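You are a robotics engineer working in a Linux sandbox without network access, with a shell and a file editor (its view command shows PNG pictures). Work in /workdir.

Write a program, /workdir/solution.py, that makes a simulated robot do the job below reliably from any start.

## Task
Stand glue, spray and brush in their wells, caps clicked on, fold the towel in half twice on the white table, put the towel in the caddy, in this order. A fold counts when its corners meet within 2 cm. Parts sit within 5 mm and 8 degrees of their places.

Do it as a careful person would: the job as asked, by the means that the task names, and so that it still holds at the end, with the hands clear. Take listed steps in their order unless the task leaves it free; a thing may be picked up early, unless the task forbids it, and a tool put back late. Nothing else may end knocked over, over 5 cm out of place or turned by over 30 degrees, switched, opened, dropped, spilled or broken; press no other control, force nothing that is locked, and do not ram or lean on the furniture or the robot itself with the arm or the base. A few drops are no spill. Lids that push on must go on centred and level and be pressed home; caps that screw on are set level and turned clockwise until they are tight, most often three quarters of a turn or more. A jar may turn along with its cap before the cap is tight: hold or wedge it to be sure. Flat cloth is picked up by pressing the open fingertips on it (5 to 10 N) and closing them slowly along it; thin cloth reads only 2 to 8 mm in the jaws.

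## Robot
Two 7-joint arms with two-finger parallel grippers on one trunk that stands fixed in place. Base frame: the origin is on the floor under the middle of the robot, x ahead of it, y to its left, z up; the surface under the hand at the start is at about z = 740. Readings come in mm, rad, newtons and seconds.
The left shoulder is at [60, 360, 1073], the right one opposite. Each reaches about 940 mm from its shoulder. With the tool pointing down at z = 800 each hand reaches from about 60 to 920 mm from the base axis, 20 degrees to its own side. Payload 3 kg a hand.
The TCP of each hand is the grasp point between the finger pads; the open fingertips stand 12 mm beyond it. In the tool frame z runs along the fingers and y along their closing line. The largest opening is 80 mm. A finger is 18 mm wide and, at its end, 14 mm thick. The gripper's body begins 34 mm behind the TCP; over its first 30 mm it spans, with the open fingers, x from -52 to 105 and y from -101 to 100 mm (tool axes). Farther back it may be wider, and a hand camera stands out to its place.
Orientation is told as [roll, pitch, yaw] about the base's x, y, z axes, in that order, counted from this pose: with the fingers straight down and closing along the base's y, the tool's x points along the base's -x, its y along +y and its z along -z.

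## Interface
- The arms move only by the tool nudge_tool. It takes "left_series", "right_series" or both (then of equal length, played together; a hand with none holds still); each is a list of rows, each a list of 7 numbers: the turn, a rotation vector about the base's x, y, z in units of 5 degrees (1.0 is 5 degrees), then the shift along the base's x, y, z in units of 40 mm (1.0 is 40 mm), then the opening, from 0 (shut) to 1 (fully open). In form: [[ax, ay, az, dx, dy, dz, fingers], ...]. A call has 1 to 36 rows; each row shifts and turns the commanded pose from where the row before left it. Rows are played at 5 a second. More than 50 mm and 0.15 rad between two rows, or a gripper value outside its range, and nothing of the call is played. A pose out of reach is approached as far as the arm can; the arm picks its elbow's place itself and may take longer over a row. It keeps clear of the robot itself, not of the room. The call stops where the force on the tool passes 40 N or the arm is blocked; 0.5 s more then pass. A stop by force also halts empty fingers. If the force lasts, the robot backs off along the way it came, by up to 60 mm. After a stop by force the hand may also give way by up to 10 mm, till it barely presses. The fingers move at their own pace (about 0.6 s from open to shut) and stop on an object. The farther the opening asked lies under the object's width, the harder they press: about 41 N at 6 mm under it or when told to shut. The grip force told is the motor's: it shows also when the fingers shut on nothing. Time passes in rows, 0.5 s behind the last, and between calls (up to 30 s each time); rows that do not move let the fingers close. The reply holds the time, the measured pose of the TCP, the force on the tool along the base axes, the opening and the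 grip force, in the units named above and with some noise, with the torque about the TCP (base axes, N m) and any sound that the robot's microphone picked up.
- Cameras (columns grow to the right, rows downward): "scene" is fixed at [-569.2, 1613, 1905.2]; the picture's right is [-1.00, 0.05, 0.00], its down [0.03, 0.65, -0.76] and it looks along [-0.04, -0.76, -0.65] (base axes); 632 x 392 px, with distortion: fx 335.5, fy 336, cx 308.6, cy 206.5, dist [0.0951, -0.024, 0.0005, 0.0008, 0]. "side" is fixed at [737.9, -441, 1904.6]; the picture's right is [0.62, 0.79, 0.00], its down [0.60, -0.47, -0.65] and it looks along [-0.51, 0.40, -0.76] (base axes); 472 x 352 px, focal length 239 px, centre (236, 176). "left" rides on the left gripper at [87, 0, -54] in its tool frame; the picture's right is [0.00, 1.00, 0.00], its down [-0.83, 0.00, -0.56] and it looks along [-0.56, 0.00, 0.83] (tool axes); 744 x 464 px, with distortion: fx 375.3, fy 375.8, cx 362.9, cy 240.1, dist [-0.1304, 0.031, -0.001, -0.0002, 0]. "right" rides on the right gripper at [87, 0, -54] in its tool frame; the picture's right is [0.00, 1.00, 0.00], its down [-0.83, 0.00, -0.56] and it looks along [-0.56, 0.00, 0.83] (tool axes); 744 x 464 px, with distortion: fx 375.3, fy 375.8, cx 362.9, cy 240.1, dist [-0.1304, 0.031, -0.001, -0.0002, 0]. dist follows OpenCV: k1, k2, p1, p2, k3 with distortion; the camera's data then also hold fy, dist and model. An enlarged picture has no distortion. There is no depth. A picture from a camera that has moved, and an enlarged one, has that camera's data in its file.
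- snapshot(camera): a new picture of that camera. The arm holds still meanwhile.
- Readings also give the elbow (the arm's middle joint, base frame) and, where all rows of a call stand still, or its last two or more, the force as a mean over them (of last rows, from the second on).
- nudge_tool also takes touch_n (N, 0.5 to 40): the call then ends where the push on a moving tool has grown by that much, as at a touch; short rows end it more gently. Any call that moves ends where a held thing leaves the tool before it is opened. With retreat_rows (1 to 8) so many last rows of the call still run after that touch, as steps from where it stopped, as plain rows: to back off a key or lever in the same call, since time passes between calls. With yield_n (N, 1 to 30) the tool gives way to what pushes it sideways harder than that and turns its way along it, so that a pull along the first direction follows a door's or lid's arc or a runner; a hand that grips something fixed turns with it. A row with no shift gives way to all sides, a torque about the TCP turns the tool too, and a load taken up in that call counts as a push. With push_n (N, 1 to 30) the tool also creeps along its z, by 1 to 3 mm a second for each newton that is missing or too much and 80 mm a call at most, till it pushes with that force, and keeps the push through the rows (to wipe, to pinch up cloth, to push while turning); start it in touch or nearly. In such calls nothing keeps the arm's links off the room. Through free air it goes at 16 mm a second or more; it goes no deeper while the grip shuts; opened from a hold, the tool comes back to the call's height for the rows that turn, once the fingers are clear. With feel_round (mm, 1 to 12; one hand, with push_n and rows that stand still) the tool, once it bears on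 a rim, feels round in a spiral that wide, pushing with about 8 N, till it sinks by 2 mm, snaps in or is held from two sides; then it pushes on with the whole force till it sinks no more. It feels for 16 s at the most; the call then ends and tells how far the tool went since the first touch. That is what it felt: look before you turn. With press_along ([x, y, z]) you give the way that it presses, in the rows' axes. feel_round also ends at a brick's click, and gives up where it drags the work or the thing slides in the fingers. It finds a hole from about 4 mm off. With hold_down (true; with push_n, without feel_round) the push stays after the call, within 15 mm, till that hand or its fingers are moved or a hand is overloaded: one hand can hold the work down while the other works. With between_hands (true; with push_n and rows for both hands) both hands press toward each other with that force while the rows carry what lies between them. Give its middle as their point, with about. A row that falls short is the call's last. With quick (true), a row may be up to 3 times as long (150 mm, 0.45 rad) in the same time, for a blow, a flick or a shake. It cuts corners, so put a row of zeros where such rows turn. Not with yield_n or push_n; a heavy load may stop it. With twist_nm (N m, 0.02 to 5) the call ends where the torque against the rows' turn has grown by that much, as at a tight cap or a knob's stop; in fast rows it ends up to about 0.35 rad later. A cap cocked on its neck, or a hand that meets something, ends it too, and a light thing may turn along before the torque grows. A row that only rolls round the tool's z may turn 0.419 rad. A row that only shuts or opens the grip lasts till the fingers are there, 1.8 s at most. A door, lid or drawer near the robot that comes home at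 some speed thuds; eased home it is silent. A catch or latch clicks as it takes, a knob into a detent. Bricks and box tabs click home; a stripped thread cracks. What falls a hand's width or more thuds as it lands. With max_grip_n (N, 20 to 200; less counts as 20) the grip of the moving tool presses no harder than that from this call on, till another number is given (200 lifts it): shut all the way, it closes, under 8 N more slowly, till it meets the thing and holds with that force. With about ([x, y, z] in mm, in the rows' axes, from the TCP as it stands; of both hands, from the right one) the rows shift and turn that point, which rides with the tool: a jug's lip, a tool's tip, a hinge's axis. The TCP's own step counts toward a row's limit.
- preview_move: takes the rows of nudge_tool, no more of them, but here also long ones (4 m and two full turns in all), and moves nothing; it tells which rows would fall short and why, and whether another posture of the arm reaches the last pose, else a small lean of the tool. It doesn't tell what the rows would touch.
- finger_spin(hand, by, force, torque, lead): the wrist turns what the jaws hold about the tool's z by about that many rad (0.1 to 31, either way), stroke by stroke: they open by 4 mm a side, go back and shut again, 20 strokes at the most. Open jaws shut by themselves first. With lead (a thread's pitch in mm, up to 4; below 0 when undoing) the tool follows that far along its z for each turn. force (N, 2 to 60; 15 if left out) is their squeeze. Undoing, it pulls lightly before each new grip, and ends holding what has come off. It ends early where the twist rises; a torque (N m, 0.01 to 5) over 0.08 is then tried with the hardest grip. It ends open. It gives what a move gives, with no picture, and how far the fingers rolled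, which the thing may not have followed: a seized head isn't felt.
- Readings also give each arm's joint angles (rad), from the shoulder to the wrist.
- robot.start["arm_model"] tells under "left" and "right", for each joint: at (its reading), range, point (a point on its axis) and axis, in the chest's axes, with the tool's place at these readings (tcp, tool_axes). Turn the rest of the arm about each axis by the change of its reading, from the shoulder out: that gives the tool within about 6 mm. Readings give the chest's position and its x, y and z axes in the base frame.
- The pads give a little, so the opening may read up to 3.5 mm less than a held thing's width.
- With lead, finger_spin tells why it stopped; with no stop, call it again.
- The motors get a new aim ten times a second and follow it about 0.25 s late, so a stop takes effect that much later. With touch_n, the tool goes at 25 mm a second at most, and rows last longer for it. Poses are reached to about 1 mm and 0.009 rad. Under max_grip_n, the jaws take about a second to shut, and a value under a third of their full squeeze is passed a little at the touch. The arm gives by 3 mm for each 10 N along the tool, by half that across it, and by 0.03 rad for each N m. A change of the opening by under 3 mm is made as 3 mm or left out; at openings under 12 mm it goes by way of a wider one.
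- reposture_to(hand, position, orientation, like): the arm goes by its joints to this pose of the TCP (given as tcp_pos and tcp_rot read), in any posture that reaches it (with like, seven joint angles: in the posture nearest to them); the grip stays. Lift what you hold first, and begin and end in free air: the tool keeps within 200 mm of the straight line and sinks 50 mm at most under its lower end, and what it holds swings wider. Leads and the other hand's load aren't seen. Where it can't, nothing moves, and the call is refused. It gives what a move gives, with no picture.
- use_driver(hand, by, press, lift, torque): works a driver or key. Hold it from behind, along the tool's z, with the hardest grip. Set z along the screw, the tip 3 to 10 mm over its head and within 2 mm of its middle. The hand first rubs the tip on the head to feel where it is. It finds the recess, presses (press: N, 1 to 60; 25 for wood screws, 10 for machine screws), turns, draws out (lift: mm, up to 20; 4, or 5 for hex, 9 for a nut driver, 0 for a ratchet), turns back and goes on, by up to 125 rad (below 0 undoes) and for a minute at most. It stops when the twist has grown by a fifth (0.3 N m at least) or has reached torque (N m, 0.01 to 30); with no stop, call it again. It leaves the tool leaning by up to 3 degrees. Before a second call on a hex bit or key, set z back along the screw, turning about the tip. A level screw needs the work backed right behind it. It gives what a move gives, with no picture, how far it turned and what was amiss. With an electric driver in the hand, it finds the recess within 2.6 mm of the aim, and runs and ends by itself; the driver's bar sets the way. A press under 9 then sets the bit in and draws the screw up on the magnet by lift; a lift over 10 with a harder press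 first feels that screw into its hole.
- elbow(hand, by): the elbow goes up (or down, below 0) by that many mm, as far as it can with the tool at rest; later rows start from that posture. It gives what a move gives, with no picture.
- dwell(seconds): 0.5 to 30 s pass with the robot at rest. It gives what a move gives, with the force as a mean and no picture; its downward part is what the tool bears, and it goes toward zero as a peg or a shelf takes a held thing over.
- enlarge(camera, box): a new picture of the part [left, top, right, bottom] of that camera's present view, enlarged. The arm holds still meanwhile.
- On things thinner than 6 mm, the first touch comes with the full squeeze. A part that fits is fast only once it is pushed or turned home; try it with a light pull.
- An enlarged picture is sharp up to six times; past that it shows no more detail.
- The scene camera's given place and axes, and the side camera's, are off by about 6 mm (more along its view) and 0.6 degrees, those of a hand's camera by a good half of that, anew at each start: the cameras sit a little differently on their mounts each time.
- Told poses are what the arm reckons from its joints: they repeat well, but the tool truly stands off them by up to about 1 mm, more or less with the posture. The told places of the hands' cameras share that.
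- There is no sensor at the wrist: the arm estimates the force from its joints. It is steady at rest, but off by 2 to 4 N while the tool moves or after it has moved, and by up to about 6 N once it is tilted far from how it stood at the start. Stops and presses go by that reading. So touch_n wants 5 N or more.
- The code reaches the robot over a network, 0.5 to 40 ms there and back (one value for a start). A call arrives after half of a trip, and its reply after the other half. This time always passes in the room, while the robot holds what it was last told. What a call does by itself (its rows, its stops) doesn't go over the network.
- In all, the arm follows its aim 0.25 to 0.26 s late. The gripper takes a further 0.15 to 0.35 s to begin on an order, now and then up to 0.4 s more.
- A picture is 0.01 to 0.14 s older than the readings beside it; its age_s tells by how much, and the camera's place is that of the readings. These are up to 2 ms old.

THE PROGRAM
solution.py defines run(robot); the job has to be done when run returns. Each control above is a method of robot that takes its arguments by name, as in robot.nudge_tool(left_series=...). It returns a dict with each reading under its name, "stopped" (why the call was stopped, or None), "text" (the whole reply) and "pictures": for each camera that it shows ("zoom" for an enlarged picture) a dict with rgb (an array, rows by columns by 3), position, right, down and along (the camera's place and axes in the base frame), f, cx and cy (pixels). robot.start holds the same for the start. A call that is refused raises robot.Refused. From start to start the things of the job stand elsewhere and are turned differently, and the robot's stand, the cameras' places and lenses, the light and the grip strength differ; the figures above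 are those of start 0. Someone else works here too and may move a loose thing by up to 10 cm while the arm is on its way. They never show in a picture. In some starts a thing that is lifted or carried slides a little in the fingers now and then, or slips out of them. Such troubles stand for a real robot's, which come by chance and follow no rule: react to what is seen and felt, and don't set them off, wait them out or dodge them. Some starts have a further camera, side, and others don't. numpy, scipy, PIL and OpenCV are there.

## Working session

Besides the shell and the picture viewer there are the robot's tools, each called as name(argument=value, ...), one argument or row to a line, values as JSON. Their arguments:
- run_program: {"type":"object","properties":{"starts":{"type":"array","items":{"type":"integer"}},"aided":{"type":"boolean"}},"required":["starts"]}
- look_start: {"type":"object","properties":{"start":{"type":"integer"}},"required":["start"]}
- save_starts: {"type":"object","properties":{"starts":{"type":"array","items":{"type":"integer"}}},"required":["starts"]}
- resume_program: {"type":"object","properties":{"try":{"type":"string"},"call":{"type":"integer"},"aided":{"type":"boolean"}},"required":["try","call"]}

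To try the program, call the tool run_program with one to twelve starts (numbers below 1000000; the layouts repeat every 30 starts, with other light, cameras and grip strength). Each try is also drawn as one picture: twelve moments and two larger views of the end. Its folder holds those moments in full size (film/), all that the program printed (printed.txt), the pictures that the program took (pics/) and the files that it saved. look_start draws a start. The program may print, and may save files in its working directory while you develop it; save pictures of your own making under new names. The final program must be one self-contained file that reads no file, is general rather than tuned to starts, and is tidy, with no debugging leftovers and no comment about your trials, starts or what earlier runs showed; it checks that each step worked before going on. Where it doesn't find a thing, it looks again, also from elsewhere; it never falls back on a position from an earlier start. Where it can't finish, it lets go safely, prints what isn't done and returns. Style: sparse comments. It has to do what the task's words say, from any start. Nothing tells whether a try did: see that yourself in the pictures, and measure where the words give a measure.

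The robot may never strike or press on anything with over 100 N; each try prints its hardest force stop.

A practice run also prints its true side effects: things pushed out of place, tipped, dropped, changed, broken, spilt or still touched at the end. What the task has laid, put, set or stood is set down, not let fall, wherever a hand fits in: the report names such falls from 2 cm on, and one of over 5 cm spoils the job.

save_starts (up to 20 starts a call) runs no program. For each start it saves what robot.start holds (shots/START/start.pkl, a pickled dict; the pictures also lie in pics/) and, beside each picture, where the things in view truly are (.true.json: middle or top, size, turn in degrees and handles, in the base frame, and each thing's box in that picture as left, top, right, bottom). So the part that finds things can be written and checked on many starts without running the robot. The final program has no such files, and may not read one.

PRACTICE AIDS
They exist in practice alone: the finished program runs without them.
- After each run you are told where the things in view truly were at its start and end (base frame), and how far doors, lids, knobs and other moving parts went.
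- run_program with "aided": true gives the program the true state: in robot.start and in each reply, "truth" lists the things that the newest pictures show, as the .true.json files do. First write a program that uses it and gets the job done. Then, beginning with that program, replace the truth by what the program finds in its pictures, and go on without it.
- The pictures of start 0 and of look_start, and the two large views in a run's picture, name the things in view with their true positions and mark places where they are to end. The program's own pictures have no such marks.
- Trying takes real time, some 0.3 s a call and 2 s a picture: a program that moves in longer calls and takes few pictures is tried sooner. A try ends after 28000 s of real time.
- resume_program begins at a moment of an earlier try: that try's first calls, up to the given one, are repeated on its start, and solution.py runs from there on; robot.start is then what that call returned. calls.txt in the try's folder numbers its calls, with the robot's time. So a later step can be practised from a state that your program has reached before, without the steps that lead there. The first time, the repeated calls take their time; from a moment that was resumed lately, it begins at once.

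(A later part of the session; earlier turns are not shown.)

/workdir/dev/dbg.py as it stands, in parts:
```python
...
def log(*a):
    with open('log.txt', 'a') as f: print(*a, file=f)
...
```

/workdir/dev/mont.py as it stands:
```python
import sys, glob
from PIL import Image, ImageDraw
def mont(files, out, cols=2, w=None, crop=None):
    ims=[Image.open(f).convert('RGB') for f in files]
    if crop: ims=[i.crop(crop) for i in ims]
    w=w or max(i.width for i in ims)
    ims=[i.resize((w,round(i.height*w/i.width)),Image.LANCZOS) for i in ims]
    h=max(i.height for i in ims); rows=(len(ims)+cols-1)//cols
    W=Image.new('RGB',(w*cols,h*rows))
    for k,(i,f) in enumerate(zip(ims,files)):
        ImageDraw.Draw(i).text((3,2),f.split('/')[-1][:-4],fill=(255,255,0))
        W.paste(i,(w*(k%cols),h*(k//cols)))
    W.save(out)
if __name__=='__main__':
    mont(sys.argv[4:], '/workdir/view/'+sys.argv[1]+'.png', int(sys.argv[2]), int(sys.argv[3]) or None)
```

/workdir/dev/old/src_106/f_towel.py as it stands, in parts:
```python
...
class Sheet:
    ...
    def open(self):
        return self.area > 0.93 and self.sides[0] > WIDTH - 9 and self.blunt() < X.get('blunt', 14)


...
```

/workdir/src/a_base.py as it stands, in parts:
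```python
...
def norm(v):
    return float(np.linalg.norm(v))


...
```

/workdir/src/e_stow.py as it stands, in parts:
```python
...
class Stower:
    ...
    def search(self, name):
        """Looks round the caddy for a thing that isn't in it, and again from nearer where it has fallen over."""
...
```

```bash
cd /workdir; sed -n 125,340p src/c_things.py
```

```text
# Convex parts stacked along z from the foot; the longest one gives a thing its colour.
PARTS = {
    "glue": [("white", drum(13, 1.4, 8.2)), ("purple", drum(13.35, 8.2, 61.5)), ("white", drum(13, 61.5, 64)),
             ("white", drum(10.6, 64, 77)), ("white", drum(9, 77, 83.5))],
    "spray": [("white", drum(16.5, 1.4, 8)), ("green", drum(16.85, 8, 65.4)), ("white", drum(16.5, 65.4, 70)),
              ("white", drum(13.5, 70, 81.4)), ("white", drum(7, 81.4, 96))],
    "brush": [("red", slab(15, 15.2, 0, 75)), ("red", slab(15.2, 29.6, 75, 86.7)), ("yellow", slab(11.5, 26.5, 86.7, 103))],
    "glue cap": [("purple", drum(13, 0, 26.8))],
    "spray cap": [("green", drum(16.4, 0, 32))],
}
SHOULDERS = {"glue": 64.0, "spray": 70.0}


class Thing:
    """A loose thing with its foot at p; the third of its axes runs up through it."""

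    def __init__(self, name, p, axes=None, parts=None):
        self.name, self.p, self.axes = name, p, np.eye(3) if axes is None else axes
        self.parts = parts or PARTS[name]
        self.colour, body = max(self.parts, key=lambda part: np.ptp(part[1][:, 2]))
        self.radius, self.middle = body[:, 1].max(), body[:, 2].mean()
        self.height = self.parts[-1][1][:, 2].max()

    def place(self, local):
        return np.asarray(local, float) @ self.axes.T + self.p

    def centre(self):
        return self.place((0, 0, self.height / 2))

    def skin(self):
        return self.place(np.vstack([corners for _, corners in self.parts]))

    def lean(self):
        return math.degrees(math.acos(np.clip(self.axes[2, 2], -1, 1)))

    def moved(self, by, pivot):
        spin = spun(by[3:])
        return Thing(self.name, pivot + by[:3] + spin @ (self.p - pivot), spin @ self.axes, self.parts)

    def carried(self, start, end):
        """Where it is once the hand that holds it has gone from one pose to another."""
        return self.moved(np.r_[end[0] - start[0], twist(start[1], end[1])], start[0])

    def discs(self):
        """Level discs (x, y, top, radius) that cover it from above."""
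        rows = []
        for _, corners in self.parts:
            radius = np.hypot(corners[:, 0], corners[:, 1]).max()
            for z in np.linspace(corners[:, 2].min(), corners[:, 2].max(), 2 + int(np.ptp(corners[:, 2]) / 8)):
                rows.append([*self.place((0, 0, z)) + UP * radius * math.sin(math.radians(self.lean())), radius])
        return np.array(rows)

    def hulls(self, view):
        """Colour, corners and their pixels for each part's outline, from the farthest part to the nearest."""
        eye = (view.eye - self.p) @ self.axes[:, 2]
        hulls = []
        for colour, corners in sorted(self.parts, key=lambda part: -max(part[1][:, 2].min() - eye, eye - part[1][:, 2].max())):
            pixels = view.project(self.place(corners))
            keep = cv2.convexHull(pixels.astype(np.float32), returnPoints=False)[:, 0]
            hulls.append((colour, corners[keep], pixels[keep]))
        return hulls

    def paint(self, view, hulls=None):
        """Each pixel's part, counted from 1 in the order of the hulls."""
        canvas = np.zeros(view.open.shape, np.uint8)
        for k, (_, _, pixels) in enumerate(hulls or self.hulls(view)):
            cv2.fillConvexPoly(canvas, np.round(16 * pixels).astype(np.int32), k + 1, shift=4)
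        return canvas

    def match(self, view, hidden):
        """How many pixels speak for this pose, less those against it, and how many could."""
        hulls = self.hulls(view)
        canvas = self.paint(view, hulls)
        u, v, w, h = cv2.boundingRect(canvas)
        box = np.s_[v:v + h, u:u + w]
        canvas = canvas[box] * (view.open[box] & ~hidden[box])
        score = most = 0.0
        # A glossy label loses its colour when it is seen along its length.
        facing = norm(np.cross(unit(view.eye - self.place((0, 0, self.middle))), self.axes[:, 2]))
        sure = np.clip(2.5 * facing - 0.6, 0.1, 1) if self.name in ("glue", "spray") else 1.0
        for k, (colour, _, _) in enumerate(hulls):
            hits = view.tones[colour][box][canvas == k + 1]
            gain, loss = {"white": (0.5, 0.7), "yellow": (1.0, 0.3)}.get(colour, (1.0, sure))
            score += gain * hits.sum() - loss * (~hits).sum()
            most += gain * (hits.sum() + min(loss / gain, 1) * (~hits).sum())
        return score, most

    def contour(self, view):
        """Own points, pixels and outward normals along the visible borders between colours."""
        hulls = self.hulls(view)
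        canvas = self.paint(view, hulls)
        colours = np.array([""] + [hull[0] for hull in hulls])
        points, normals = [], []
        for k, (colour, corners, pixels) in enumerate(hulls):
            for a, b, pa, pb in zip(corners, np.roll(corners, -1, 0), pixels, np.roll(pixels, -1, 0)):
                count = max(1, round(norm(pb - pa) / 4))
                normal = unit((pb - pa)[::-1] * (1, -1))
                normal *= np.sign(normal @ (pa - pixels.mean(0)))
                for f in (np.arange(count) + 0.5) / count:
                    inner, outer = (np.round(pa + f * (pb - pa) + d * normal).astype(int)[::-1] for d in (-1.5, 2))
                    if all((0 <= i).all() and (i < canvas.shape).all() for i in (inner, outer)):
                        beside = canvas[tuple(outer)]
                        if canvas[tuple(inner)] == k + 1 and beside <= k and colours[beside] != colour:
                            points.append(a + f * (b - a))
                            normals.append(normal)
        return np.reshape(points, (-1, 3)), np.reshape(normals, (-1, 2))

    def refined(self, view, moves, pivot, hidden=None, span=(-1, 200)):
        """The pose that fits the edges within a span of its height; each of the moves is a likely shift and turn."""
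        q = np.zeros(len(moves))
        for reach in (5, 3, 2):
            now = self.moved(q @ moves, pivot)
            points, normals = now.contour(view)
            within = (points[:, 2] > span[0]) & (points[:, 2] < span[1])
            if within.sum() < 8:
                break
            points, normals = points[within], normals[within]
            edges, found, _ = view.edges(view.project(now.place(points)), normals, reach, hidden)
            weight = 2 * math.sqrt(15 / max(found.sum(), 15))

            def misfit(z):
                pixels = view.project(self.moved(z @ moves, pivot).place(points))
                return np.r_[weight * np.arcsinh(np.sum((pixels - edges) * normals, 1)[found]), z]

            q = least_squares(misfit, q).x
        return self.moved(q @ moves, pivot)


def agreement(thing, views, hidden):
    score, most = np.sum([thing.match(view, mask) for view, mask in zip(views, hidden)], 0)
    return score / max(most, 150)


def covered(view, things):
    mask = np.zeros(view.open.shape, np.uint8)
    for thing in things:
        mask |= thing.paint(view)
    return cv2.dilate(mask, np.ones((5, 5))) > 0


def stowed(name, caddy, capped=False, yaw=0.0):
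    """What shows of a thing that stands in its well."""
    parts = [(colour, np.maximum(corners, (-99, -99, BLOCK - FLOOR))) for colour, corners in PARTS[name]
             if corners[:, 2].max() > BLOCK - FLOOR and not (capped and corners[:, 2].max() > SHOULDERS[name])]
    if capped:
        parts += [(colour, corners + SHOULDERS[name] * UP) for colour, corners in PARTS[name + " cap"]]
    return Thing(name, caddy.well(name), turn(UP, yaw), parts)


def resting(name, caddy, q):
    """A thing with its coloured middle over q: upright, or with its top toward q[2], then lifted, raised and rolled."""
    thing = Thing(name, at(q, 0))
    ground = float(caddy.level(thing.p))
    if len(q) == 2:
        sunk = name in WELLS and any(norm(at(caddy.well(w), 0) - thing.p) < 6 for w in WELLS)
        return Thing(name, at(q, FLOOR if sunk else ground))
    lift, pitch, roll = (*q, 0, 0, 0)[3:6]
    across = np.cross(toward(q[2]), UP)
    axes = turn(across, pitch) @ np.column_stack([UP, across, toward(q[2])]) @ turn(UP, roll)
    ground = FLOOR if ground == RIM or len(q) > 3 else ground
    return Thing(name, at(q, ground + lift + thing.radius) - thing.middle * axes[:, 2], axes)


def open_end_down(cap, views):
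    """The cap or the cap turned end for end, as the shading of its ends tells: the open one is dark inside."""
    votes = []
    for view, (z, way) in itertools.product(views, ((0, -1), (cap.height, 1))):
        seen = cap.refined(view, np.diag([1.5, 1.5, 0, 0, 0, 0.03]), cap.centre())
        facing = way * unit(view.eye - cap.centre()) @ cap.axes[:, 2]
        light = np.where(view.open, np.log(view.image.mean(2) + 0.02), np.nan).astype(np.float32)
        rings = view.sample(light, seen.place([drum(f * cap.radius, z, z) for f in (0.3, 0.55, 0.85, 0.93)]), np.nan)
        if facing > 0.3 and np.isfinite(rings).all():
            hollow = np.median(rings[2:].max(0)) - np.percentile(rings[:2], 35)
            log('  hollow', cap.name, way, round(facing, 2), round(float(hollow), 2))  #D
            votes.append(way * facing * np.clip(hollow - 0.18, -0.18, 0.3))
    return cap.moved(np.r_[0, 0, 0, math.pi * cap.axes[:, 0]], cap.centre()) if sum(votes) > 0 else cap


def find_thing(name, views, caddy, others):
    """The resting pose that suits the views best, or None."""
    hidden = [covered(view, others) for view in views]
    model = Thing(name, np.zeros(3))

    def score(q):
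        thing = resting(name, caddy, q)
        return sum(thing.match(view, mask)[0] for view, mask in zip(views, hidden))

    starts = []
    for view, mask in zip(views, hidden):
        for blob, ground in itertools.product(blobs(view.tones[model.colour] & view.open & ~mask, 120)[:5], (FLOOR, BLOCK)):
            pixel = np.argwhere(blob).mean(0)[::-1]
            upright, flat = (view.on_level(pixel, ground + z)[0] for z in (model.middle, model.radius))
            if norm(flat[:2] - caddy.pose[:2]) < 650 and (ground == FLOOR or caddy.level(flat, 25) > FLOOR):
                along = max(range(0, 360, 15), key=lambda a: score([*flat[:2], a]))
                for a in (along, along + 180):
                    starts.append(max(([*(flat + d * toward(a))[:2], a] for d in range(-20, 21, 5)), key=score))
                starts += [upright[:2]] * (name != "brush")
    fits = [climb(score, q, (4, 4, 10)[:len(q)], 3) for q in sorted(starts, key=score)[-6:]]
    if not fits:
        return None
    q, value = max(fits, key=lambda fit: fit[1] * (1.04 if len(fit[0]) == 2 else 1))
    if len(views) > 1 and agreement(resting(name, caddy, q), views, hidden) < 0.8:
        rolls = (0, 45, 90, 135) if name == "brush" else (0,)
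        propped = [(*fit[0], *more) for fit in fits if len(fit[0]) == 3
                   for more in itertools.product((4, 15, 28), (-25, 3, 25, 55), rolls)]
        for start in sorted(propped, key=score)[-3:]:
            trial, worth = climb(score, start, (4, 4, 10, 4, 10, 20), 3)
            if worth / 1.12 > value:
                q, value = trial, worth / 1.12
    thing = resting(name, caddy, q)
    log('  agree', name, round(agreement(thing, views, hidden), 2), np.round(q))  #D
    if agreement(thing, views, hidden) < 0.4:
        return None
    return thing if name in WELLS else open_end_down(thing, views)
```

```bash
cd /workdir; grep -v "^#" runs/107_start35/log.txt | sed -n '/===  brush/,$p' | cut -c1-150 | head -60
```

```text
===  brush
  plan direct left [-38. -15.   0.] [67. 75. -0.]
  pre brush [-0.1 -1.   0. ] 0.89
   ERR brush [ 0.4 -0.1 -0.4] lean 90.0 true 90 
   ERR brush [ 2.9 -2.  -0.2] lean 90.5 true 90 
  gauge [-1.2 -2.4  3.7] 1.4 0.42 0.55
   ERR brush [ 0.4  0.1 -4.1] lean 0.5 true 1 
  caddy 13 13 [540.  390.3 141. ]
  off [-0.5 -0.5 30.8] 0.1
   ERR brush [ 0.2  0.7 -0.7] lean 0.1 true 2 
  left 26.8
  gauge [-1.9 -3.2  2.9] 1.9 0.62 0.72
   ERR brush [-0.4  0.5 -0.7] lean 0.1 true 2 
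NOTE felt -0.8
  caddy 77 101 [541.5 387.8 141.1]
  caddy 89 102 [539.  386.  140.9]
  stowed? glue [ 0.15  0.61 -0.46]
  stowed? spray [ 0.15  0.66 -0.51]
  stowed? brush [ 0.15 -1.  ]
  agree brush 0.79 [331.  97. 395.]
  found brush (array([342.2, 105.5, 747.6]), 90, 35)
  agree glue cap 0.72 [590. 354.]
  hollow glue cap 1 0.81 0.02
  hollow glue cap 1 0.86 0.01
  found glue cap (array([589.7, 354. , 757.4]), 0, 0)
  agree spray cap 0.69 [493. 430.]
  hollow spray cap 1 0.9 0.03
  hollow spray cap 1 0.97 0.03
  found spray cap (array([493.4, 430.3, 760. ]), 0, 0)
===  brush
  agree brush 0.8 [330. 101.  30.]
  found brush (array([341.6, 107.8, 747.6]), 90, 30)
  plan direct left [-150.  -15.    0.] [60. 75.  0.]
  pre brush [-0.7  1.1  0. ] 0.84
   ERR brush [ 1.3  0.3 -0.4] lean 90.0 true 90 
   ERR brush [ 2.1  0.8 -0.7] lean 88.5 true 90 
  gauge [ -8.2 -14.3   0.5] 8.7 0.43 0.67
   ERR brush [0.7 3.  3.8] lean 1.5 true 2 
NOTE slid [ -8. -14.   0.] 9
   ERR brush [-3.7 -4.6  3.5] lean 10.2 true 2 
  caddy 20 20 [539.9 389.9 141. ]
  off [ 0.3 -0.1 32.4] 0.1
   ERR brush [-3.3 -5.1  1.9] lean 0.1 true 8 
  left 30.2
  gauge [ 0.9  1.4 -0.2] 1.0 0.7 0.68
   ERR brush [-3.6 -4.8  1.7] lean 0.1 true 8 
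NOTE felt 28.8
  gauge [0.4 0.2 1. ] 0.5 0.63 0.64
   ERR brush [-2.5 -4.5  2.3] lean 10.3 true 4 
  caddy 32 32 [540.1 390.1 141. ]
  off [ 0.9 -0.5 29.8] 0.2
   ERR brush [-3.6 -4.4  1.3] lean 0.2 true 7 
  left 29.7
  gauge [ 0.1 -0.5  0.6] 0.8 0.66 0.69
   ERR brush [-2.6 -4.5  1.2] lean 0.2 true 7 
NOTE felt 28.8
  gauge [1.  1.5 0.8] 0.2 0.64 0.63
   ERR brush [-2.8 -4.1  2.1] lean 10.1 true 4 
  caddy 39 39 [540.9 389.4 141. ]
  off [ 0.2  0.5 29.4] 0.3
```

```bash
cd /workdir; grep -n "" runs/107_start35/log.txt | sed -n '/===  brush/,/stowed. glue/p' | grep "#" | cut -c1-210 | sed 's/nudge_tool w[0-9.]* //' | head -42 | tail -24; ls runs/107_start35/*.jpg | tr '\n' ' '
```

```text
182:#100 t105.1 | L [398.4, 331.0, 841.5] r[0, 76, 67] F[-6.0, 0.7, 1.5] w15.2 g34
184:#101 snapshot w0.8 {'camera': 'scene'}
186:#102 t106.3 | L [398.8, 330.7, 837.5] r[0, 76, 67] F[-5.9, 0.9, 2.7] w15.2 g34 !! stopped in row 4 (left hand): the force on the tool changed by as much as was asked; the commanded pose now 
188:#103 dwell w1.3 t107.3 | L [398.8, 330.8, 837.5] r[0, 76, 67] F[-5.8, 0.9, 2.7] w15.2 g34 | R [330.5, -560.1, 1020.3] r[0, 0, 0] F[-1.5, -0.8, 0.2] w80.0 g0
189:#104 snapshot w0.9 {'camera': 'left'}
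191:#105 snapshot w0.9 {'camera': 'scene'}
193:#106 t114.7 | L [398.3, 329.0, 809.8] r[2, 76, 69] F[-6.9, 0.3, 3.3] w15.2 g34 !! the left tool went since the first touch: [-0.5, -2.1, -27.6] / stopped in row 10 (left hand): it sank and b
195:#107 t116.0 | L [398.3, 329.0, 809.8] r[2, 76, 69] F[-6.9, 0.3, 1.9] w27.0 g0
196:#108 t116.9 | L [398.3, 329.0, 809.8] r[2, 76, 69] F[-6.9, 0.3, 2.0] w41.2 g0
197:#109 t118.4 | L [398.1, 329.2, 899.5] r[2, 76, 69] F[-6.2, 1.5, 1.2] w41.2 g0
198:#110 preview_move w0.1 every row is in reach
199:#111 t121.9 | L [452.8, 359.0, 1012.5] r[0, 0, 0] F[0.4, 0.3, -0.6] w80.0 g0 !! heard: thud
200:#112 dwell w0.9 t122.9 | L [452.6, 359.0, 1012.3] r[0, 0, 0] F[0.1, 0.1, -0.2] w80.0 g0 | R [330.5, -560.0, 1020.4] r[0, 0, 0] F[-0.7, 0.7, 0.0] w80.0 g0
201:#113 snapshot w0.8 {'camera': 'left'}
202:#114 preview_move w0.1 every row is in reach
203:#115 t125.5 | L [498.7, 419.0, 1012.0] r[0, 0, -75] F[-0.9, -0.1, -0.1] w80.0 g0
204:#116 dwell w0.9 t126.5 | L [499.0, 418.7, 1011.9] r[0, 0, -75] F[-0.8, 0.3, 0.0] w80.0 g0 | R [330.5, -560.0, 1020.4] r[0, 0, 0] F[-3.2, 1.6, -0.8] w80.0 g0
205:#117 snapshot w0.9 {'camera': 'left'}
222:#118 preview_move w1.2 every row is in reach
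223:#119 t132.2 | L [302.4, 78.0, 911.1] r[0, -8, 35] F[1.3, 0.5, 0.8] w80.0 g0
224:#120 dwell w0.6 t133.2 | L [302.5, 78.1, 911.3] r[0, -8, 35] F[1.2, 0.1, 0.7] w80.0 g0 | R [330.5, -560.0, 1020.4] r[0, 0, 0] F[-0.9, 1.8, -0.9] w80.0 g0
225:#121 snapshot w1.0 {'camera': 'left'}
226:#122 preview_move w0.1 every row is in reach
227:#123 t136.2 | L [327.1, 127.0, 916.2] r[0, 0, -55] F[0.6, -1.9, 0.4] w80.0 g0
runs/107_start35/dbg_024_pre.jpg runs/107_start35/dbg_030_held.jpg runs/107_start35/dbg_035_hover.jpg runs/107_start35/dbg_055_pre.jpg runs/107_start35/dbg_061_held.jpg runs/107_start35/dbg_066_hover.jpg runs/107_start35/dbg_086_pre.jpg runs/107_start35/dbg_092_held.jpg runs/107_start35/dbg_097_hover.jpg runs/107_start35/dbg_105_hover.jpg runs/107_start35/dbg_130_pre.jpg runs/107_start35/dbg_136_held.jpg runs/107_start35/dbg_142_hover.jpg runs/107_start35/dbg_151_hover.jpg runs/107_start35/dbg_158_hover.jpg runs/107_start35/dbg_166_hover.jpg runs/107_start35/dbg_173_hover.jpg runs/107_start35/dbg_181_hover.jpg 
```

```bash
cd /workdir; R=runs/107_start35; python3 dev/mont.py a 3 600 $R/dbg_092_held.jpg $R/dbg_097_hover.jpg $R/dbg_105_hover.jpg $R/dbg_142_hover.jpg $R/dbg_151_hover.jpg $R/dbg_158_hover.jpg; grep "^#11[01] \|^#109" $R/log.txt | cut -c1-200; grep -v "^#" $R/log.txt | tail -22 | cut -c1-150
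```

```text
#109 nudge_tool w1.1 t118.4 | L [398.1, 329.2, 899.5] r[2, 76, 69] F[-6.2, 1.5, 1.2] w41.2 g0
#110 preview_move w0.1 every row is in reach
#111 nudge_tool w3.0 t121.9 | L [452.8, 359.0, 1012.5] r[0, 0, 0] F[0.4, 0.3, -0.6] w80.0 g0 !! heard: thud
NOTE felt 28.8
  gauge [1.  1.5 0.8] 0.2 0.64 0.63
   ERR brush [-2.8 -4.1  2.1] lean 10.1 true 4 
  caddy 39 39 [540.9 389.4 141. ]
  off [ 0.2  0.5 29.4] 0.3
   ERR brush [-2.6 -4.   0.9] lean 0.3 true 6 
  left 29.4
  gauge [-0.4 -1.1  0.9] 1.2 0.67 0.7
   ERR brush [-2.4 -3.7  0.9] lean 0.3 true 6 
NOTE felt 28.3
  caddy 99 110 [539.8 384.6 141.2]
  caddy 97 110 [535.  389.4 141.4]
  find 0.44 0.16 [542. 388. 142.]
  caddy 96 110 [536.3 385.7 141.3]
  caddy 75 110 [533.8 392.4 141.6]
  find 0.45 0.16 [542. 388. 142.]
  caddy 102 110 [534.4 386.7 141.3]
  caddy 69 110 [542.7 387.3 141.2]
  find 0.45 0.16 [542. 388. 141.]
  caddy 99 110 [534.4 388.8 141.4]
  caddy 77 110 [538.6 393.  141.4]
FAILED the caddy could not be measured
```

View /workdir/view/a.png

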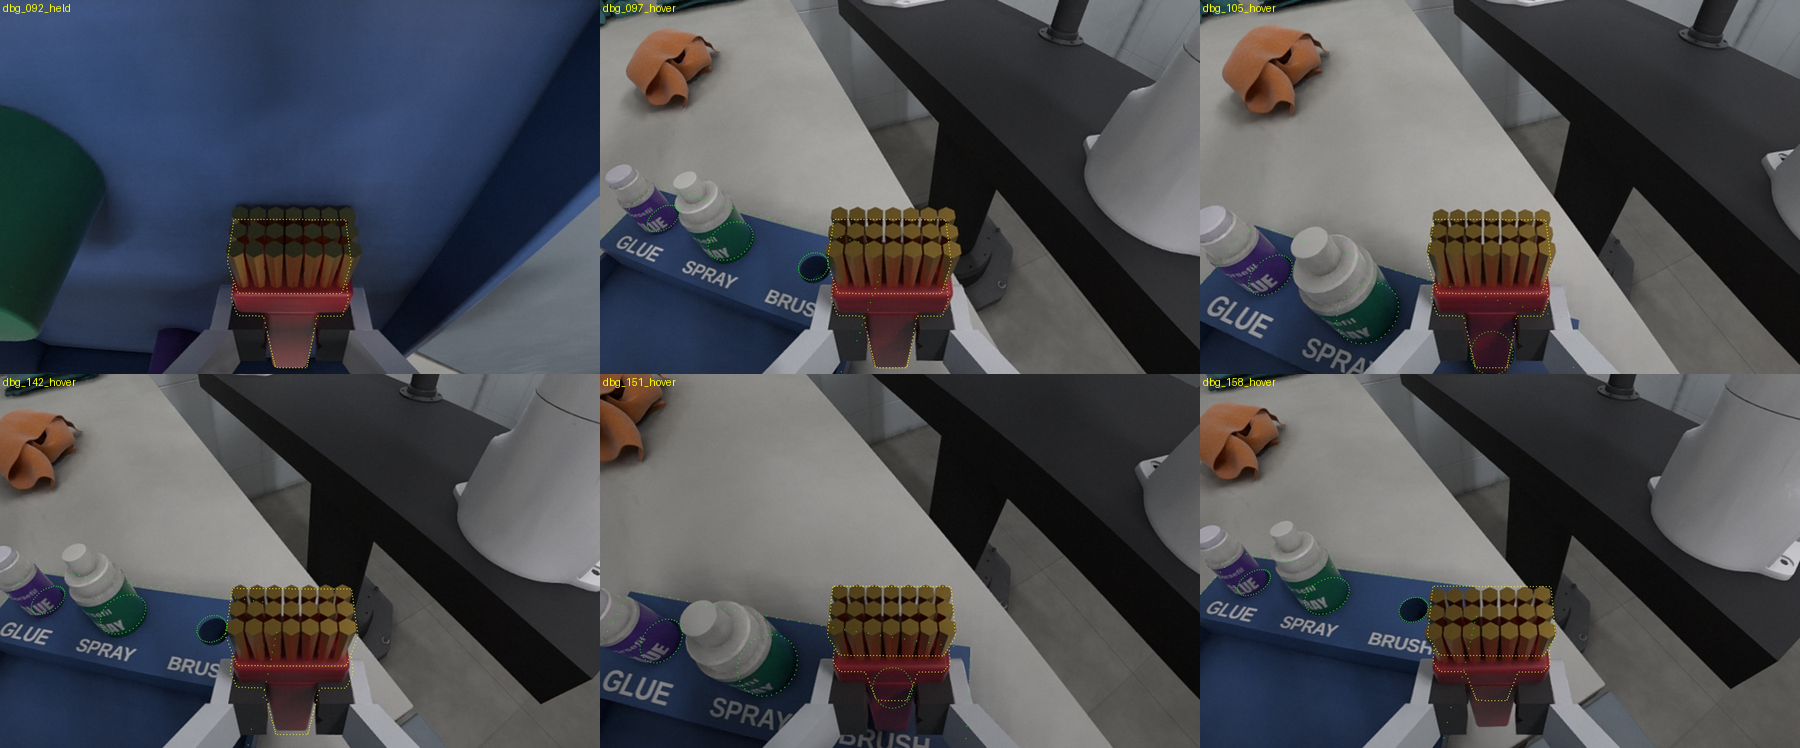

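```bash
cd /workdir; python3 - <<'EOF'
import glob,re,numpy as np
for f in sorted(glob.glob('runs/*/log.txt')):
    L=[l.rstrip() for l in open(f) if not l.startswith('#')]
    for k,l in enumerate(L):
        if l.startswith('  gauge') and k+1<len(L) and 'ERR' in L[k+1]:
            m=re.search(r'ERR (.*?) \[(.*?)\] lean ([\d.]+) true (\d+)',L[k+1]); e=np.array(m[2].split(),float)
            slid=k+2<len(L) and 'slid' in L[k+2]
            if slid or np.linalg.norm(e)>4.5 or abs(float(m[3])-float(m[4]))>4: print(f[5:16],m[1],'olderr',e,m[3],m[4],'|',l[8:],'SLID' if slid else '')
EOF
```

```text
085_start11 brush olderr [ 2.1 -2.6  3.3] 0.2 0 | [-1.3  2.7 -2.2] 0.2 0.22 0.29 
085_start11 glue cap olderr [ 0.3 -0.3  7.2] 0.1 0 | [-0.9  0.6 -7.9] 1.1 0.54 0.95 SLID
086_start1/ glue cap olderr [ 3.4  1.4 -0.7] 0.5 180 | [ 0.9  4.5 -7.3] 9.8 0.76 0.99 SLID
086_start1/ glue cap olderr [ 3.7  2.2 -9.1] 0.1 170 | [-0.8  0.6 -1.6] 0.1 0.98 1.0 
086_start1/ glue cap olderr [ 3.6  3.9 -8.4] 9.6 180 | [-0.6  0.   0. ] 0.0 0.98 0.99 
086_start1/ glue cap olderr [ 3.2  1.9 -9.7] 0.1 174 | [-0.8 -1.   3.2] 0.8 0.99 0.98 
086_start1/ glue cap olderr [-0.3 -0.  -0.8] 0.4 180 | [0.  0.  0.1] 0.2 0.97 0.97 
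086_start1/ glue cap olderr [ 0.4 -0.   0. ] 0.3 179 | [0.  0.2 0.2] 0.1 0.98 0.97 
086_start1/ glue cap olderr [-0.1 -0.7 -0.4] 0.3 179 | [0.1 0.1 0.3] 0.0 0.97 0.97 
086_start1/ glue cap olderr [-0.4 -0.3 -0.1] 0.4 180 | [0.1 0.1 0.2] 0.0 0.98 0.97 
086_start1/ glue cap olderr [-0.  -0.5 -0.6] 0.1 180 | [0.1 0.1 0.3] 0.1 0.97 0.96 
086_start1/ glue cap olderr [-0.4 -0.2  0. ] 0.3 179 | [0.1 0.  0.3] 0.2 0.98 0.97 
086_start1/ glue cap olderr [-0.1 -0.2  0.4] 0.1 180 | [ 0.  -0.2 -0.1] 0.4 0.96 0.97 
086_start1/ glue cap olderr [ 0.6 -0.3  0.4] 0.1 180 | [ 0.1 -0.2 -0.1] 0.5 0.97 0.97 
086_start1/ glue cap olderr [-0.1 -0.1  0.1] 0.3 180 | [ 0.1 -0.1 -0. ] 0.1 0.96 0.96 
086_start1/ glue cap olderr [ 0.1 -0.1 -0.4] 0.1 180 | [ 0.1 -0.2 -0.1] 0.5 0.97 0.97 
086_start1/ glue cap olderr [-0.6 -0.   0.6] 0.4 180 | [ 0.1 -0.  -0. ] 0.0 0.96 0.96 
086_start1/ glue cap olderr [-0.1 -0.3  0.2] 0.2 180 | [ 0.  -0.3 -0.2] 0.8 0.97 0.97 
086_start1/ glue cap olderr [-0.1 -0.5  0.1] 0.2 180 | [0.1 0.  0. ] 0.3 0.96 0.96 
086_start1/ glue cap olderr [ 0.1 -0.7  0.1] 0.3 179 | [-0.3  0.2  0.2] 0.3 0.97 0.97 
086_start1/ glue cap olderr [0.  0.  0.3] 0.5 180 | [ 0.  -0.   0.1] 0.1 0.96 0.96 
086_start1/ glue cap olderr [ 0.2 -0.   0.1] 0.4 179 | [-0.2  0.1  0.2] 0.1 0.97 0.96 
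086_start1/ glue cap olderr [-0.2 -0.2 -0.2] 0.4 180 | [-0.   0.   0.2] 0.0 0.97 0.96 
086_start1/ glue cap olderr [ 0.6 -0.8  0. ] 0.1 180 | [-0.1  0.1  0.3] 0.1 0.97 0.97 
086_start1/ glue cap olderr [-0.6  0.3 -0.5] 0.3 180 | [ 0.  -0.   0.1] 0.5 0.96 0.96 
086_start1/ glue cap olderr [ 0.  -0.6  0.1] 0.3 180 | [0.1 0.1 0.1] 0.2 0.97 0.97 
086_start1/ glue cap olderr [-0.  -0.2  0.2] 0.4 180 | [0.1 0.  0.2] 0.3 0.96 0.96 
086_start1/ glue cap olderr [-0.   0.   0.4] 0.1 180 | [ 0.1 -0.   0.2] 0.3 0.97 0.97 
086_start1/ glue cap olderr [-0.   0.2 -0.1] 0.4 180 | [ 0.  -0.   0.2] 0.3 0.97 0.96 
086_start1/ glue cap olderr [-0.3  0.2  0.3] 0.0 180 | [0.  0.2 0.3] 0.1 0.98 0.97 
086_start1/ glue cap olderr [-0.1 -0.3 -0.2] 0.2 180 | [0.  0.1 0.1] 0.1 0.96 0.96 
086_start1/ glue cap olderr [-0.1 -0.   0.3] 0.3 180 | [0.1 0.1 0. ] 0.3 0.97 0.97 
086_start1/ glue cap olderr [ 0.1 -0.2  0.1] 0.6 179 | [0.  0.1 0.1] 0.1 0.96 0.96 
086_start1/ glue cap olderr [-0.  -0.6  0.2] 0.2 180 | [-0.2  0.1  0.2] 2.5 0.97 0.94 
086_start1/ glue cap olderr [-0.2 -0.3  0.5] 0.3 180 | [0.  0.1 0.1] 0.1 0.96 0.96 
086_start1/ glue cap olderr [-0.3 -0.1  0.4] 0.1 180 | [-0.   0.1  0.1] 0.1 0.97 0.96 
086_start1/ glue cap olderr [ 0.3 -1.1 -1.1] 1.1 180 | [-0.1  0.4  0.5] 0.4 0.98 0.97 
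086_start1/ glue cap olderr [ 0.  -0.2 -0.4] 0.4 179 | [-0.5  0.6  0.8] 2.3 0.99 0.95 
086_start1/ glue cap olderr [ 0.  -0.5 -0.8] 0.7 180 | [-0.2  0.5  0.8] 0.1 0.97 0.96 
086_start1/ glue cap olderr [ 0.2 -0.3 -0.7] 0.4 180 | [-0.2  0.4  0.9] 0.8 0.98 0.97 
086_start1/ glue cap olderr [ 0.1 -0.6 -1.1] 0.9 179 | [-0.   0.2  0.7] 1.0 0.97 0.96 
086_start1/ glue cap olderr [-0.1 -0.3 -1.4] 0.1 180 | [-0.2  0.3  0.9] 0.9 0.98 0.97 
086_start1/ glue cap olderr [-0.1 -0.6  0.2] 0.3 180 | [-0.1  0.2  0.3] 0.2 0.97 0.96 
086_start1/ glue cap olderr [0.3 0.1 0.1] 0.3 179 | [ 0.1 -0.  -0.1] 0.2 0.98 0.98 
086_start1/ glue cap olderr [ 0.  -0.7 -0.3] 0.4 180 | [-0.1  0.2  0.4] 0.2 0.97 0.96 
086_start1/ glue cap olderr [-0.4 -0.7 -0.1] 0.0 180 | [ 0.1 -0.2 -0. ] 0.3 0.98 0.98 
086_start1/ glue cap olderr [-0.4 -0.1 -0.9] 0.2 180 | [-0.1  0.1  0.4] 0.3 0.97 0.96 
086_start1/ glue cap olderr [-0.5  0.2 -0.2] 0.3 180 | [ 0.4 -1.9 -1.9] 0.7 0.98 0.99 
086_start3/ spray cap olderr [-0.3 -0.3 -0.5] 0.6 0 | [  9.6  12.2 -18.8] 6.0 0.31 0.74 SLID
086_start3/ spray cap olderr [ 10.5  14.9 -17.1] 0.1 7 | [-1.5 -2.   1.4] 5.1 0.78 0.77 
086_start3/ spray cap olderr [-0.2 -0.7  0.4] 0.3 0 | [  5.5   9.5 -14.4] 6.8 0.33 0.68 SLID
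086_start3/ spray cap olderr [  6.8  11.7 -13.6] 0.3 15 | [-1.7 -2.7  5.7] 1.3 0.8 0.87 
088_start3/ brush olderr [-1.7  1.  -4.3] 0.6 1 | [-3.3 -5.7  7.2] 5.0 0.41 0.59 
088_start7/ glue cap olderr [ 1.  -1.  16.7] 0.3 1 | [ -1.1   0.4 -15.7] 1.8 0.21 0.98 SLID
107_start32 glue olderr [-0.3  0.  -6.8] 0.1 0 | [-0.4  0.8  6.8] 1.9 0.42 0.79 
107_start32 glue olderr [ 0.  -0.  -7.4] 0.3 1 | [-0.5  0.8  7. ] 1.1 0.43 0.79 
107_start35 brush olderr [0.7 3.  3.8] 1.5 2 | [ -8.2 -14.3   0.5] 8.7 0.43 0.67 SLID
107_start35 brush olderr [-3.6 -4.8  1.7] 0.1 8 | [ 0.9  1.4 -0.2] 1.0 0.7 0.68 
107_start35 brush olderr [-2.5 -4.5  2.3] 10.3 4 | [0.4 0.2 1. ] 0.5 0.63 0.64 
107_start35 brush olderr [-2.6 -4.5  1.2] 0.2 7 | [ 0.1 -0.5  0.6] 0.8 0.66 0.69 
107_start35 brush olderr [-2.8 -4.1  2.1] 10.1 4 | [1.  1.5 0.8] 0.2 0.64 0.63 
107_start35 brush olderr [-2.4 -3.7  0.9] 0.3 6 | [-0.4 -1.1  0.9] 1.2 0.67 0.7 
107_start37 glue cap olderr [-0.5 -0.4 -0.5] 0.9 0 | [-4.3 -4.5 -2. ] 12.5 0.7 1.0 SLID
107_start37 glue cap olderr [-1.1 -2.9 -2.9] 0.2 11 | [-0.4 -0.1 -0.9] 0.3 1.0 1.0 
107_start37 glue cap olderr [-2.5 -2.7 -2. ] 11.4 1 | [0.  0.1 0.2] 0.1 1.0 1.0 
107_start37 glue cap olderr [-1.4 -2.5 -2.7] 0.4 11 | [-0.3 -0.1 -0.7] 0.2 1.0 1.0 
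107_start37 glue cap olderr [-1.6 -2.9 -2.7] 11.2 0 | [0.1 0.1 0.1] 0.1 1.0 1.0 
107_start37 glue cap olderr [-1.3 -2.5 -2.7] 0.3 11 | [-0.3 -0.1 -0.5] 0.3 1.0 1.0 
107_start37 glue cap olderr [0.2 0.5 1.2] 0.8 0 | [-4.6 -4.3 -2.9] 12.1 0.69 1.0 SLID
107_start37 glue cap olderr [-2.3 -2.2 -2.4] 0.6 11 | [ 0.   0.  -1.3] 1.0 1.0 1.0 
107_start37 glue cap olderr [-1.8 -2.1 -0.4] 11.4 2 | [ 0.4  0.4 -0.7] 0.2 0.94 1.0 
107_start37 glue cap olderr [-1.4 -1.7  0.2] 0.3 1 | [ 1.7  1.6 -5. ] 4.4 0.86 0.99 SLID
107_start38 brush olderr [-0.  -4.4  1.2] 0.5 3 | [0.3 7.6 1.3] 4.1 0.31 0.43 
107_start38 brush olderr [-0.5 -5.   0.5] 0.2 6 | [ 0.5 15.5  3.5] 9.9 0.35 0.57 SLID
107_start38 spray cap olderr [-0.5  0.2  6.2] 0.6 0 | [-0.2  0.4 -7.4] 1.8 0.64 0.95 SLID
107_start41 brush olderr [ 2.3 -5.6  0.7] 1.0 3 | [-3.1 10.6  1.8] 5.5 0.32 0.52 
107_start41 brush olderr [ 2.2 -6.2  0. ] 0.1 4 | [-3.3 11.6  2.1] 6.1 0.28 0.49 
107_start41 brush olderr [ 2. -6.  1.] 0.9 3 | [-3.5 11.9  2.3] 6.4 0.32 0.52 
107_start41 brush olderr [ 1.7 -6.3  0.1] 0.1 4 | [-3.2 11.2  2. ] 5.7 0.27 0.47 
107_start41 brush olderr [ 2.1 -6.2  0. ] 0.7 3 | [-3.5 11.5  2.2] 6.1 0.32 0.52 
107_start41 brush olderr [ 1.3 -6.   1. ] 0.1 4 | [-3.9 13.4  2.1] 7.1 0.27 0.49 SLID
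107_start41 brush olderr [ 0.8 -6.1  2.5] 0.4 2 | [-2.8 13.2  3.1] 7.3 0.33 0.55 SLID
107_start41 brush olderr [-0.7  1.9  5.1] 0.1 6 | [-0.9  4.3  0.5] 2.6 0.54 0.59 
```

```bash
cd /workdir; for s in 30 31 33 34 36 37 38 39 40 41; do echo "== $s"; grep -v "^#" runs/107_start$s/log.txt | sed -n '/===  brush/,/===  glue cap/p' | grep -E "plan|pre|ERR|gauge|left|felt|TROUBLE" | head -9 | cut -c1-100 | tr '\n' '|' | sed 's/   ERR brush/ E/g; s/  */ /g'; echo; done; R=runs/107_start; python3 dev/mont.py a 3 600 $(ls ${R}38/*held.jpg | sed -n 3p) $(ls ${R}38/*hover.jpg | sed -n 3,4p) $(ls ${R}41/*held.jpg | sed -n 4p) $(ls ${R}41/*hover.jpg | sed -n 3,4p)
```

```text
== 30
 plan direct left [-172. -15. 0.] [-83. 75. -0.]| pre brush [-0.6 3.3 0. ] 0.87| E [ 0.3 -0.6 -0.4] lean 90.0 true 90 | E [-0.9 -0.4 -0.1] lean 90.8 true 90 | gauge [-1.3 4.6 3.1] 3.9 0.36 0.42| E [ 1.1 0.3 -0.6] lean 0.7 true 1 | E [ 1.1 0.3 -0.4] lean 0.2 true 1 | left -0.4|
== 31
 plan direct left [-52. -15. -0.] [38. 75. 0.]| pre brush [-1.1 -2.6 0. ] 0.9| E [-1.5 -0. -0.4] lean 90.0 true 90 | E [-0.8 -0.3 -0. ] lean 91.1 true 90 | gauge [ 0.2 -0. 1.1] 0.9 0.42 0.45| E [-1.1 -0.4 1. ] lean 1.4 true 1 | E [-0.6 -0.6 1. ] lean 0.3 true 1 | left 0.8|
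== 33
 plan direct left [-172. -15. 0.] [-83. 75. -0.]| pre brush [0.4 0.6 0. ] 0.92| E [ 0.2 -0. -0.4] lean 90.0 true 90 | E [-0.7 -0.4 -0.2] lean 90.7 true 90 | gauge [-0.2 0.3 0.4] 0.3 0.37 0.38| E [ 0.1 0.3 -0.6] lean 0.4 true 0 | E [ 0.7 -0.1 -0.5] lean 0.3 true 0 | left -0.2|
== 34
 plan direct right [ 83. -15. -0.] [-38. 75. 0.]| pre brush [0.2 1. 0. ] 0.92| E [-0.6 -0.2 -0.4] lean 90.0 true 90 | E [ 0.6 -0.6 -0.6] lean 89.0 true 90 | gauge [-5.9 5.1 2.4] 4.9 0.44 0.58| E [ 1.6 -1.4 1.1] lean 1.0 true 3 | E [ 1.1 -1.5 0.8] lean 0.0 true 2 | left 29.2| gauge [-6.4 5.4 2.5] 5.3 0.42 0.56|
== 36
 plan direct left [-95. -15. 0.] [40. 75. -0.]| pre brush [-2.7 -0.1 0. ] 0.91| E [ 0.2 0.9 -0.4] lean 90.0 true 90 | E [-0.5 0.5 -0.1] lean 90.8 true 90 | gauge [-4.7 -4.6 2.6] 5.0 0.44 0.52| E [ 0.2 -0.3 0.6] lean 0.6 true 0 | E [ 0.1 0.3 -0.3] lean 0.2 true 1 | left 0.4|
== 37
 plan direct left [-15. -15. 0.] [-105. 75. 0.]| pre brush [-0.1 -0.5 0. ] 0.9| E [-0.8 -1. -0.4] lean 90.0 true 90 | E [-1.7 0.1 -0.1] lean 90.8 true 90 | gauge [1.1 3.1 1.3] 2.9 0.39 0.46| E [-1.1 -0.7 1.2] lean 1.1 true 0 | E [-0.4 -0.2 1.6] lean 0.4 true 1 | left 1.3|
== 38
 plan direct left [-180. -15. 0.] [-90. 75. 0.]| pre brush [-0.5 -3.9 0. ] 0.65| E [-2.4 1.1 -0.4] lean 90.0 true 90 | E [-0.1 -0.5 -0.4] lean 90.0 true 90 | gauge [0.3 7.6 1.3] 4.1 0.31 0.43| E [-0. -4.4 1.2] lean 0.5 true 3 | E [-0.1 -4.2 1.3] lean 0.4 true 3 | left 29.0| gauge [ 0.4 10.5 1.3] 5.8 0.33 0.5|
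== 39
 plan direct left [-95. -15. 0.] [70. 75. 0.]| pre brush [ 2.2 -0.2 0. ] 0.79| E [-1.7 -0.9 -0.4] lean 90.0 true 90 | E [ 0. 0.1 -0.3] lean 90.5 true 90 | gauge [-0. -0.1 0.5] 0.3 0.51 0.51| E [ 0.6 -0.4 -0.1] lean 0.1 true 1 | E [ 0.4 -0.2 -0.1] lean 0.4 true 1 | left 27.8| gauge [0.1 0.1 0.5] 0.2 0.54 0.54|
== 40
 plan direct left [ -5. -15. -0.] [-95. 75. -0.]| pre brush [ 0. -0.9 0. ] 0.93| E [-0.5 0.4 -0.4] lean 90.0 true 90 | E [-1. 0.1 0. ] lean 91.3 true 90 | gauge [0. 0.2 0.3] 0.9 0.39 0.43| E [-0.2 -0.1 0.8] lean 1.5 true 0 | E [-0.2 0.5 0.8] lean 0.1 true 1 | left 1.4|
== 41
 plan direct left [-195. -15. 0.] [-75. 75. -0.]| pre brush [0.9 1.5 0. ] 0.78| E [ 0.5 -1.7 -0.4] lean 90.0 true 90 | E [-0.5 0. -0.1] lean 90.8 true 90 | gauge [-3.1 10.6 1.8] 5.5 0.32 0.52| E [ 2.3 -5.6 0.7] lean 1.0 true 3 | E [ 2. -5.7 0.4] lean 0.1 true 4 | left 28.6| gauge [-3.3 11.6 2.1] 6.1 0.28 0.49|
```

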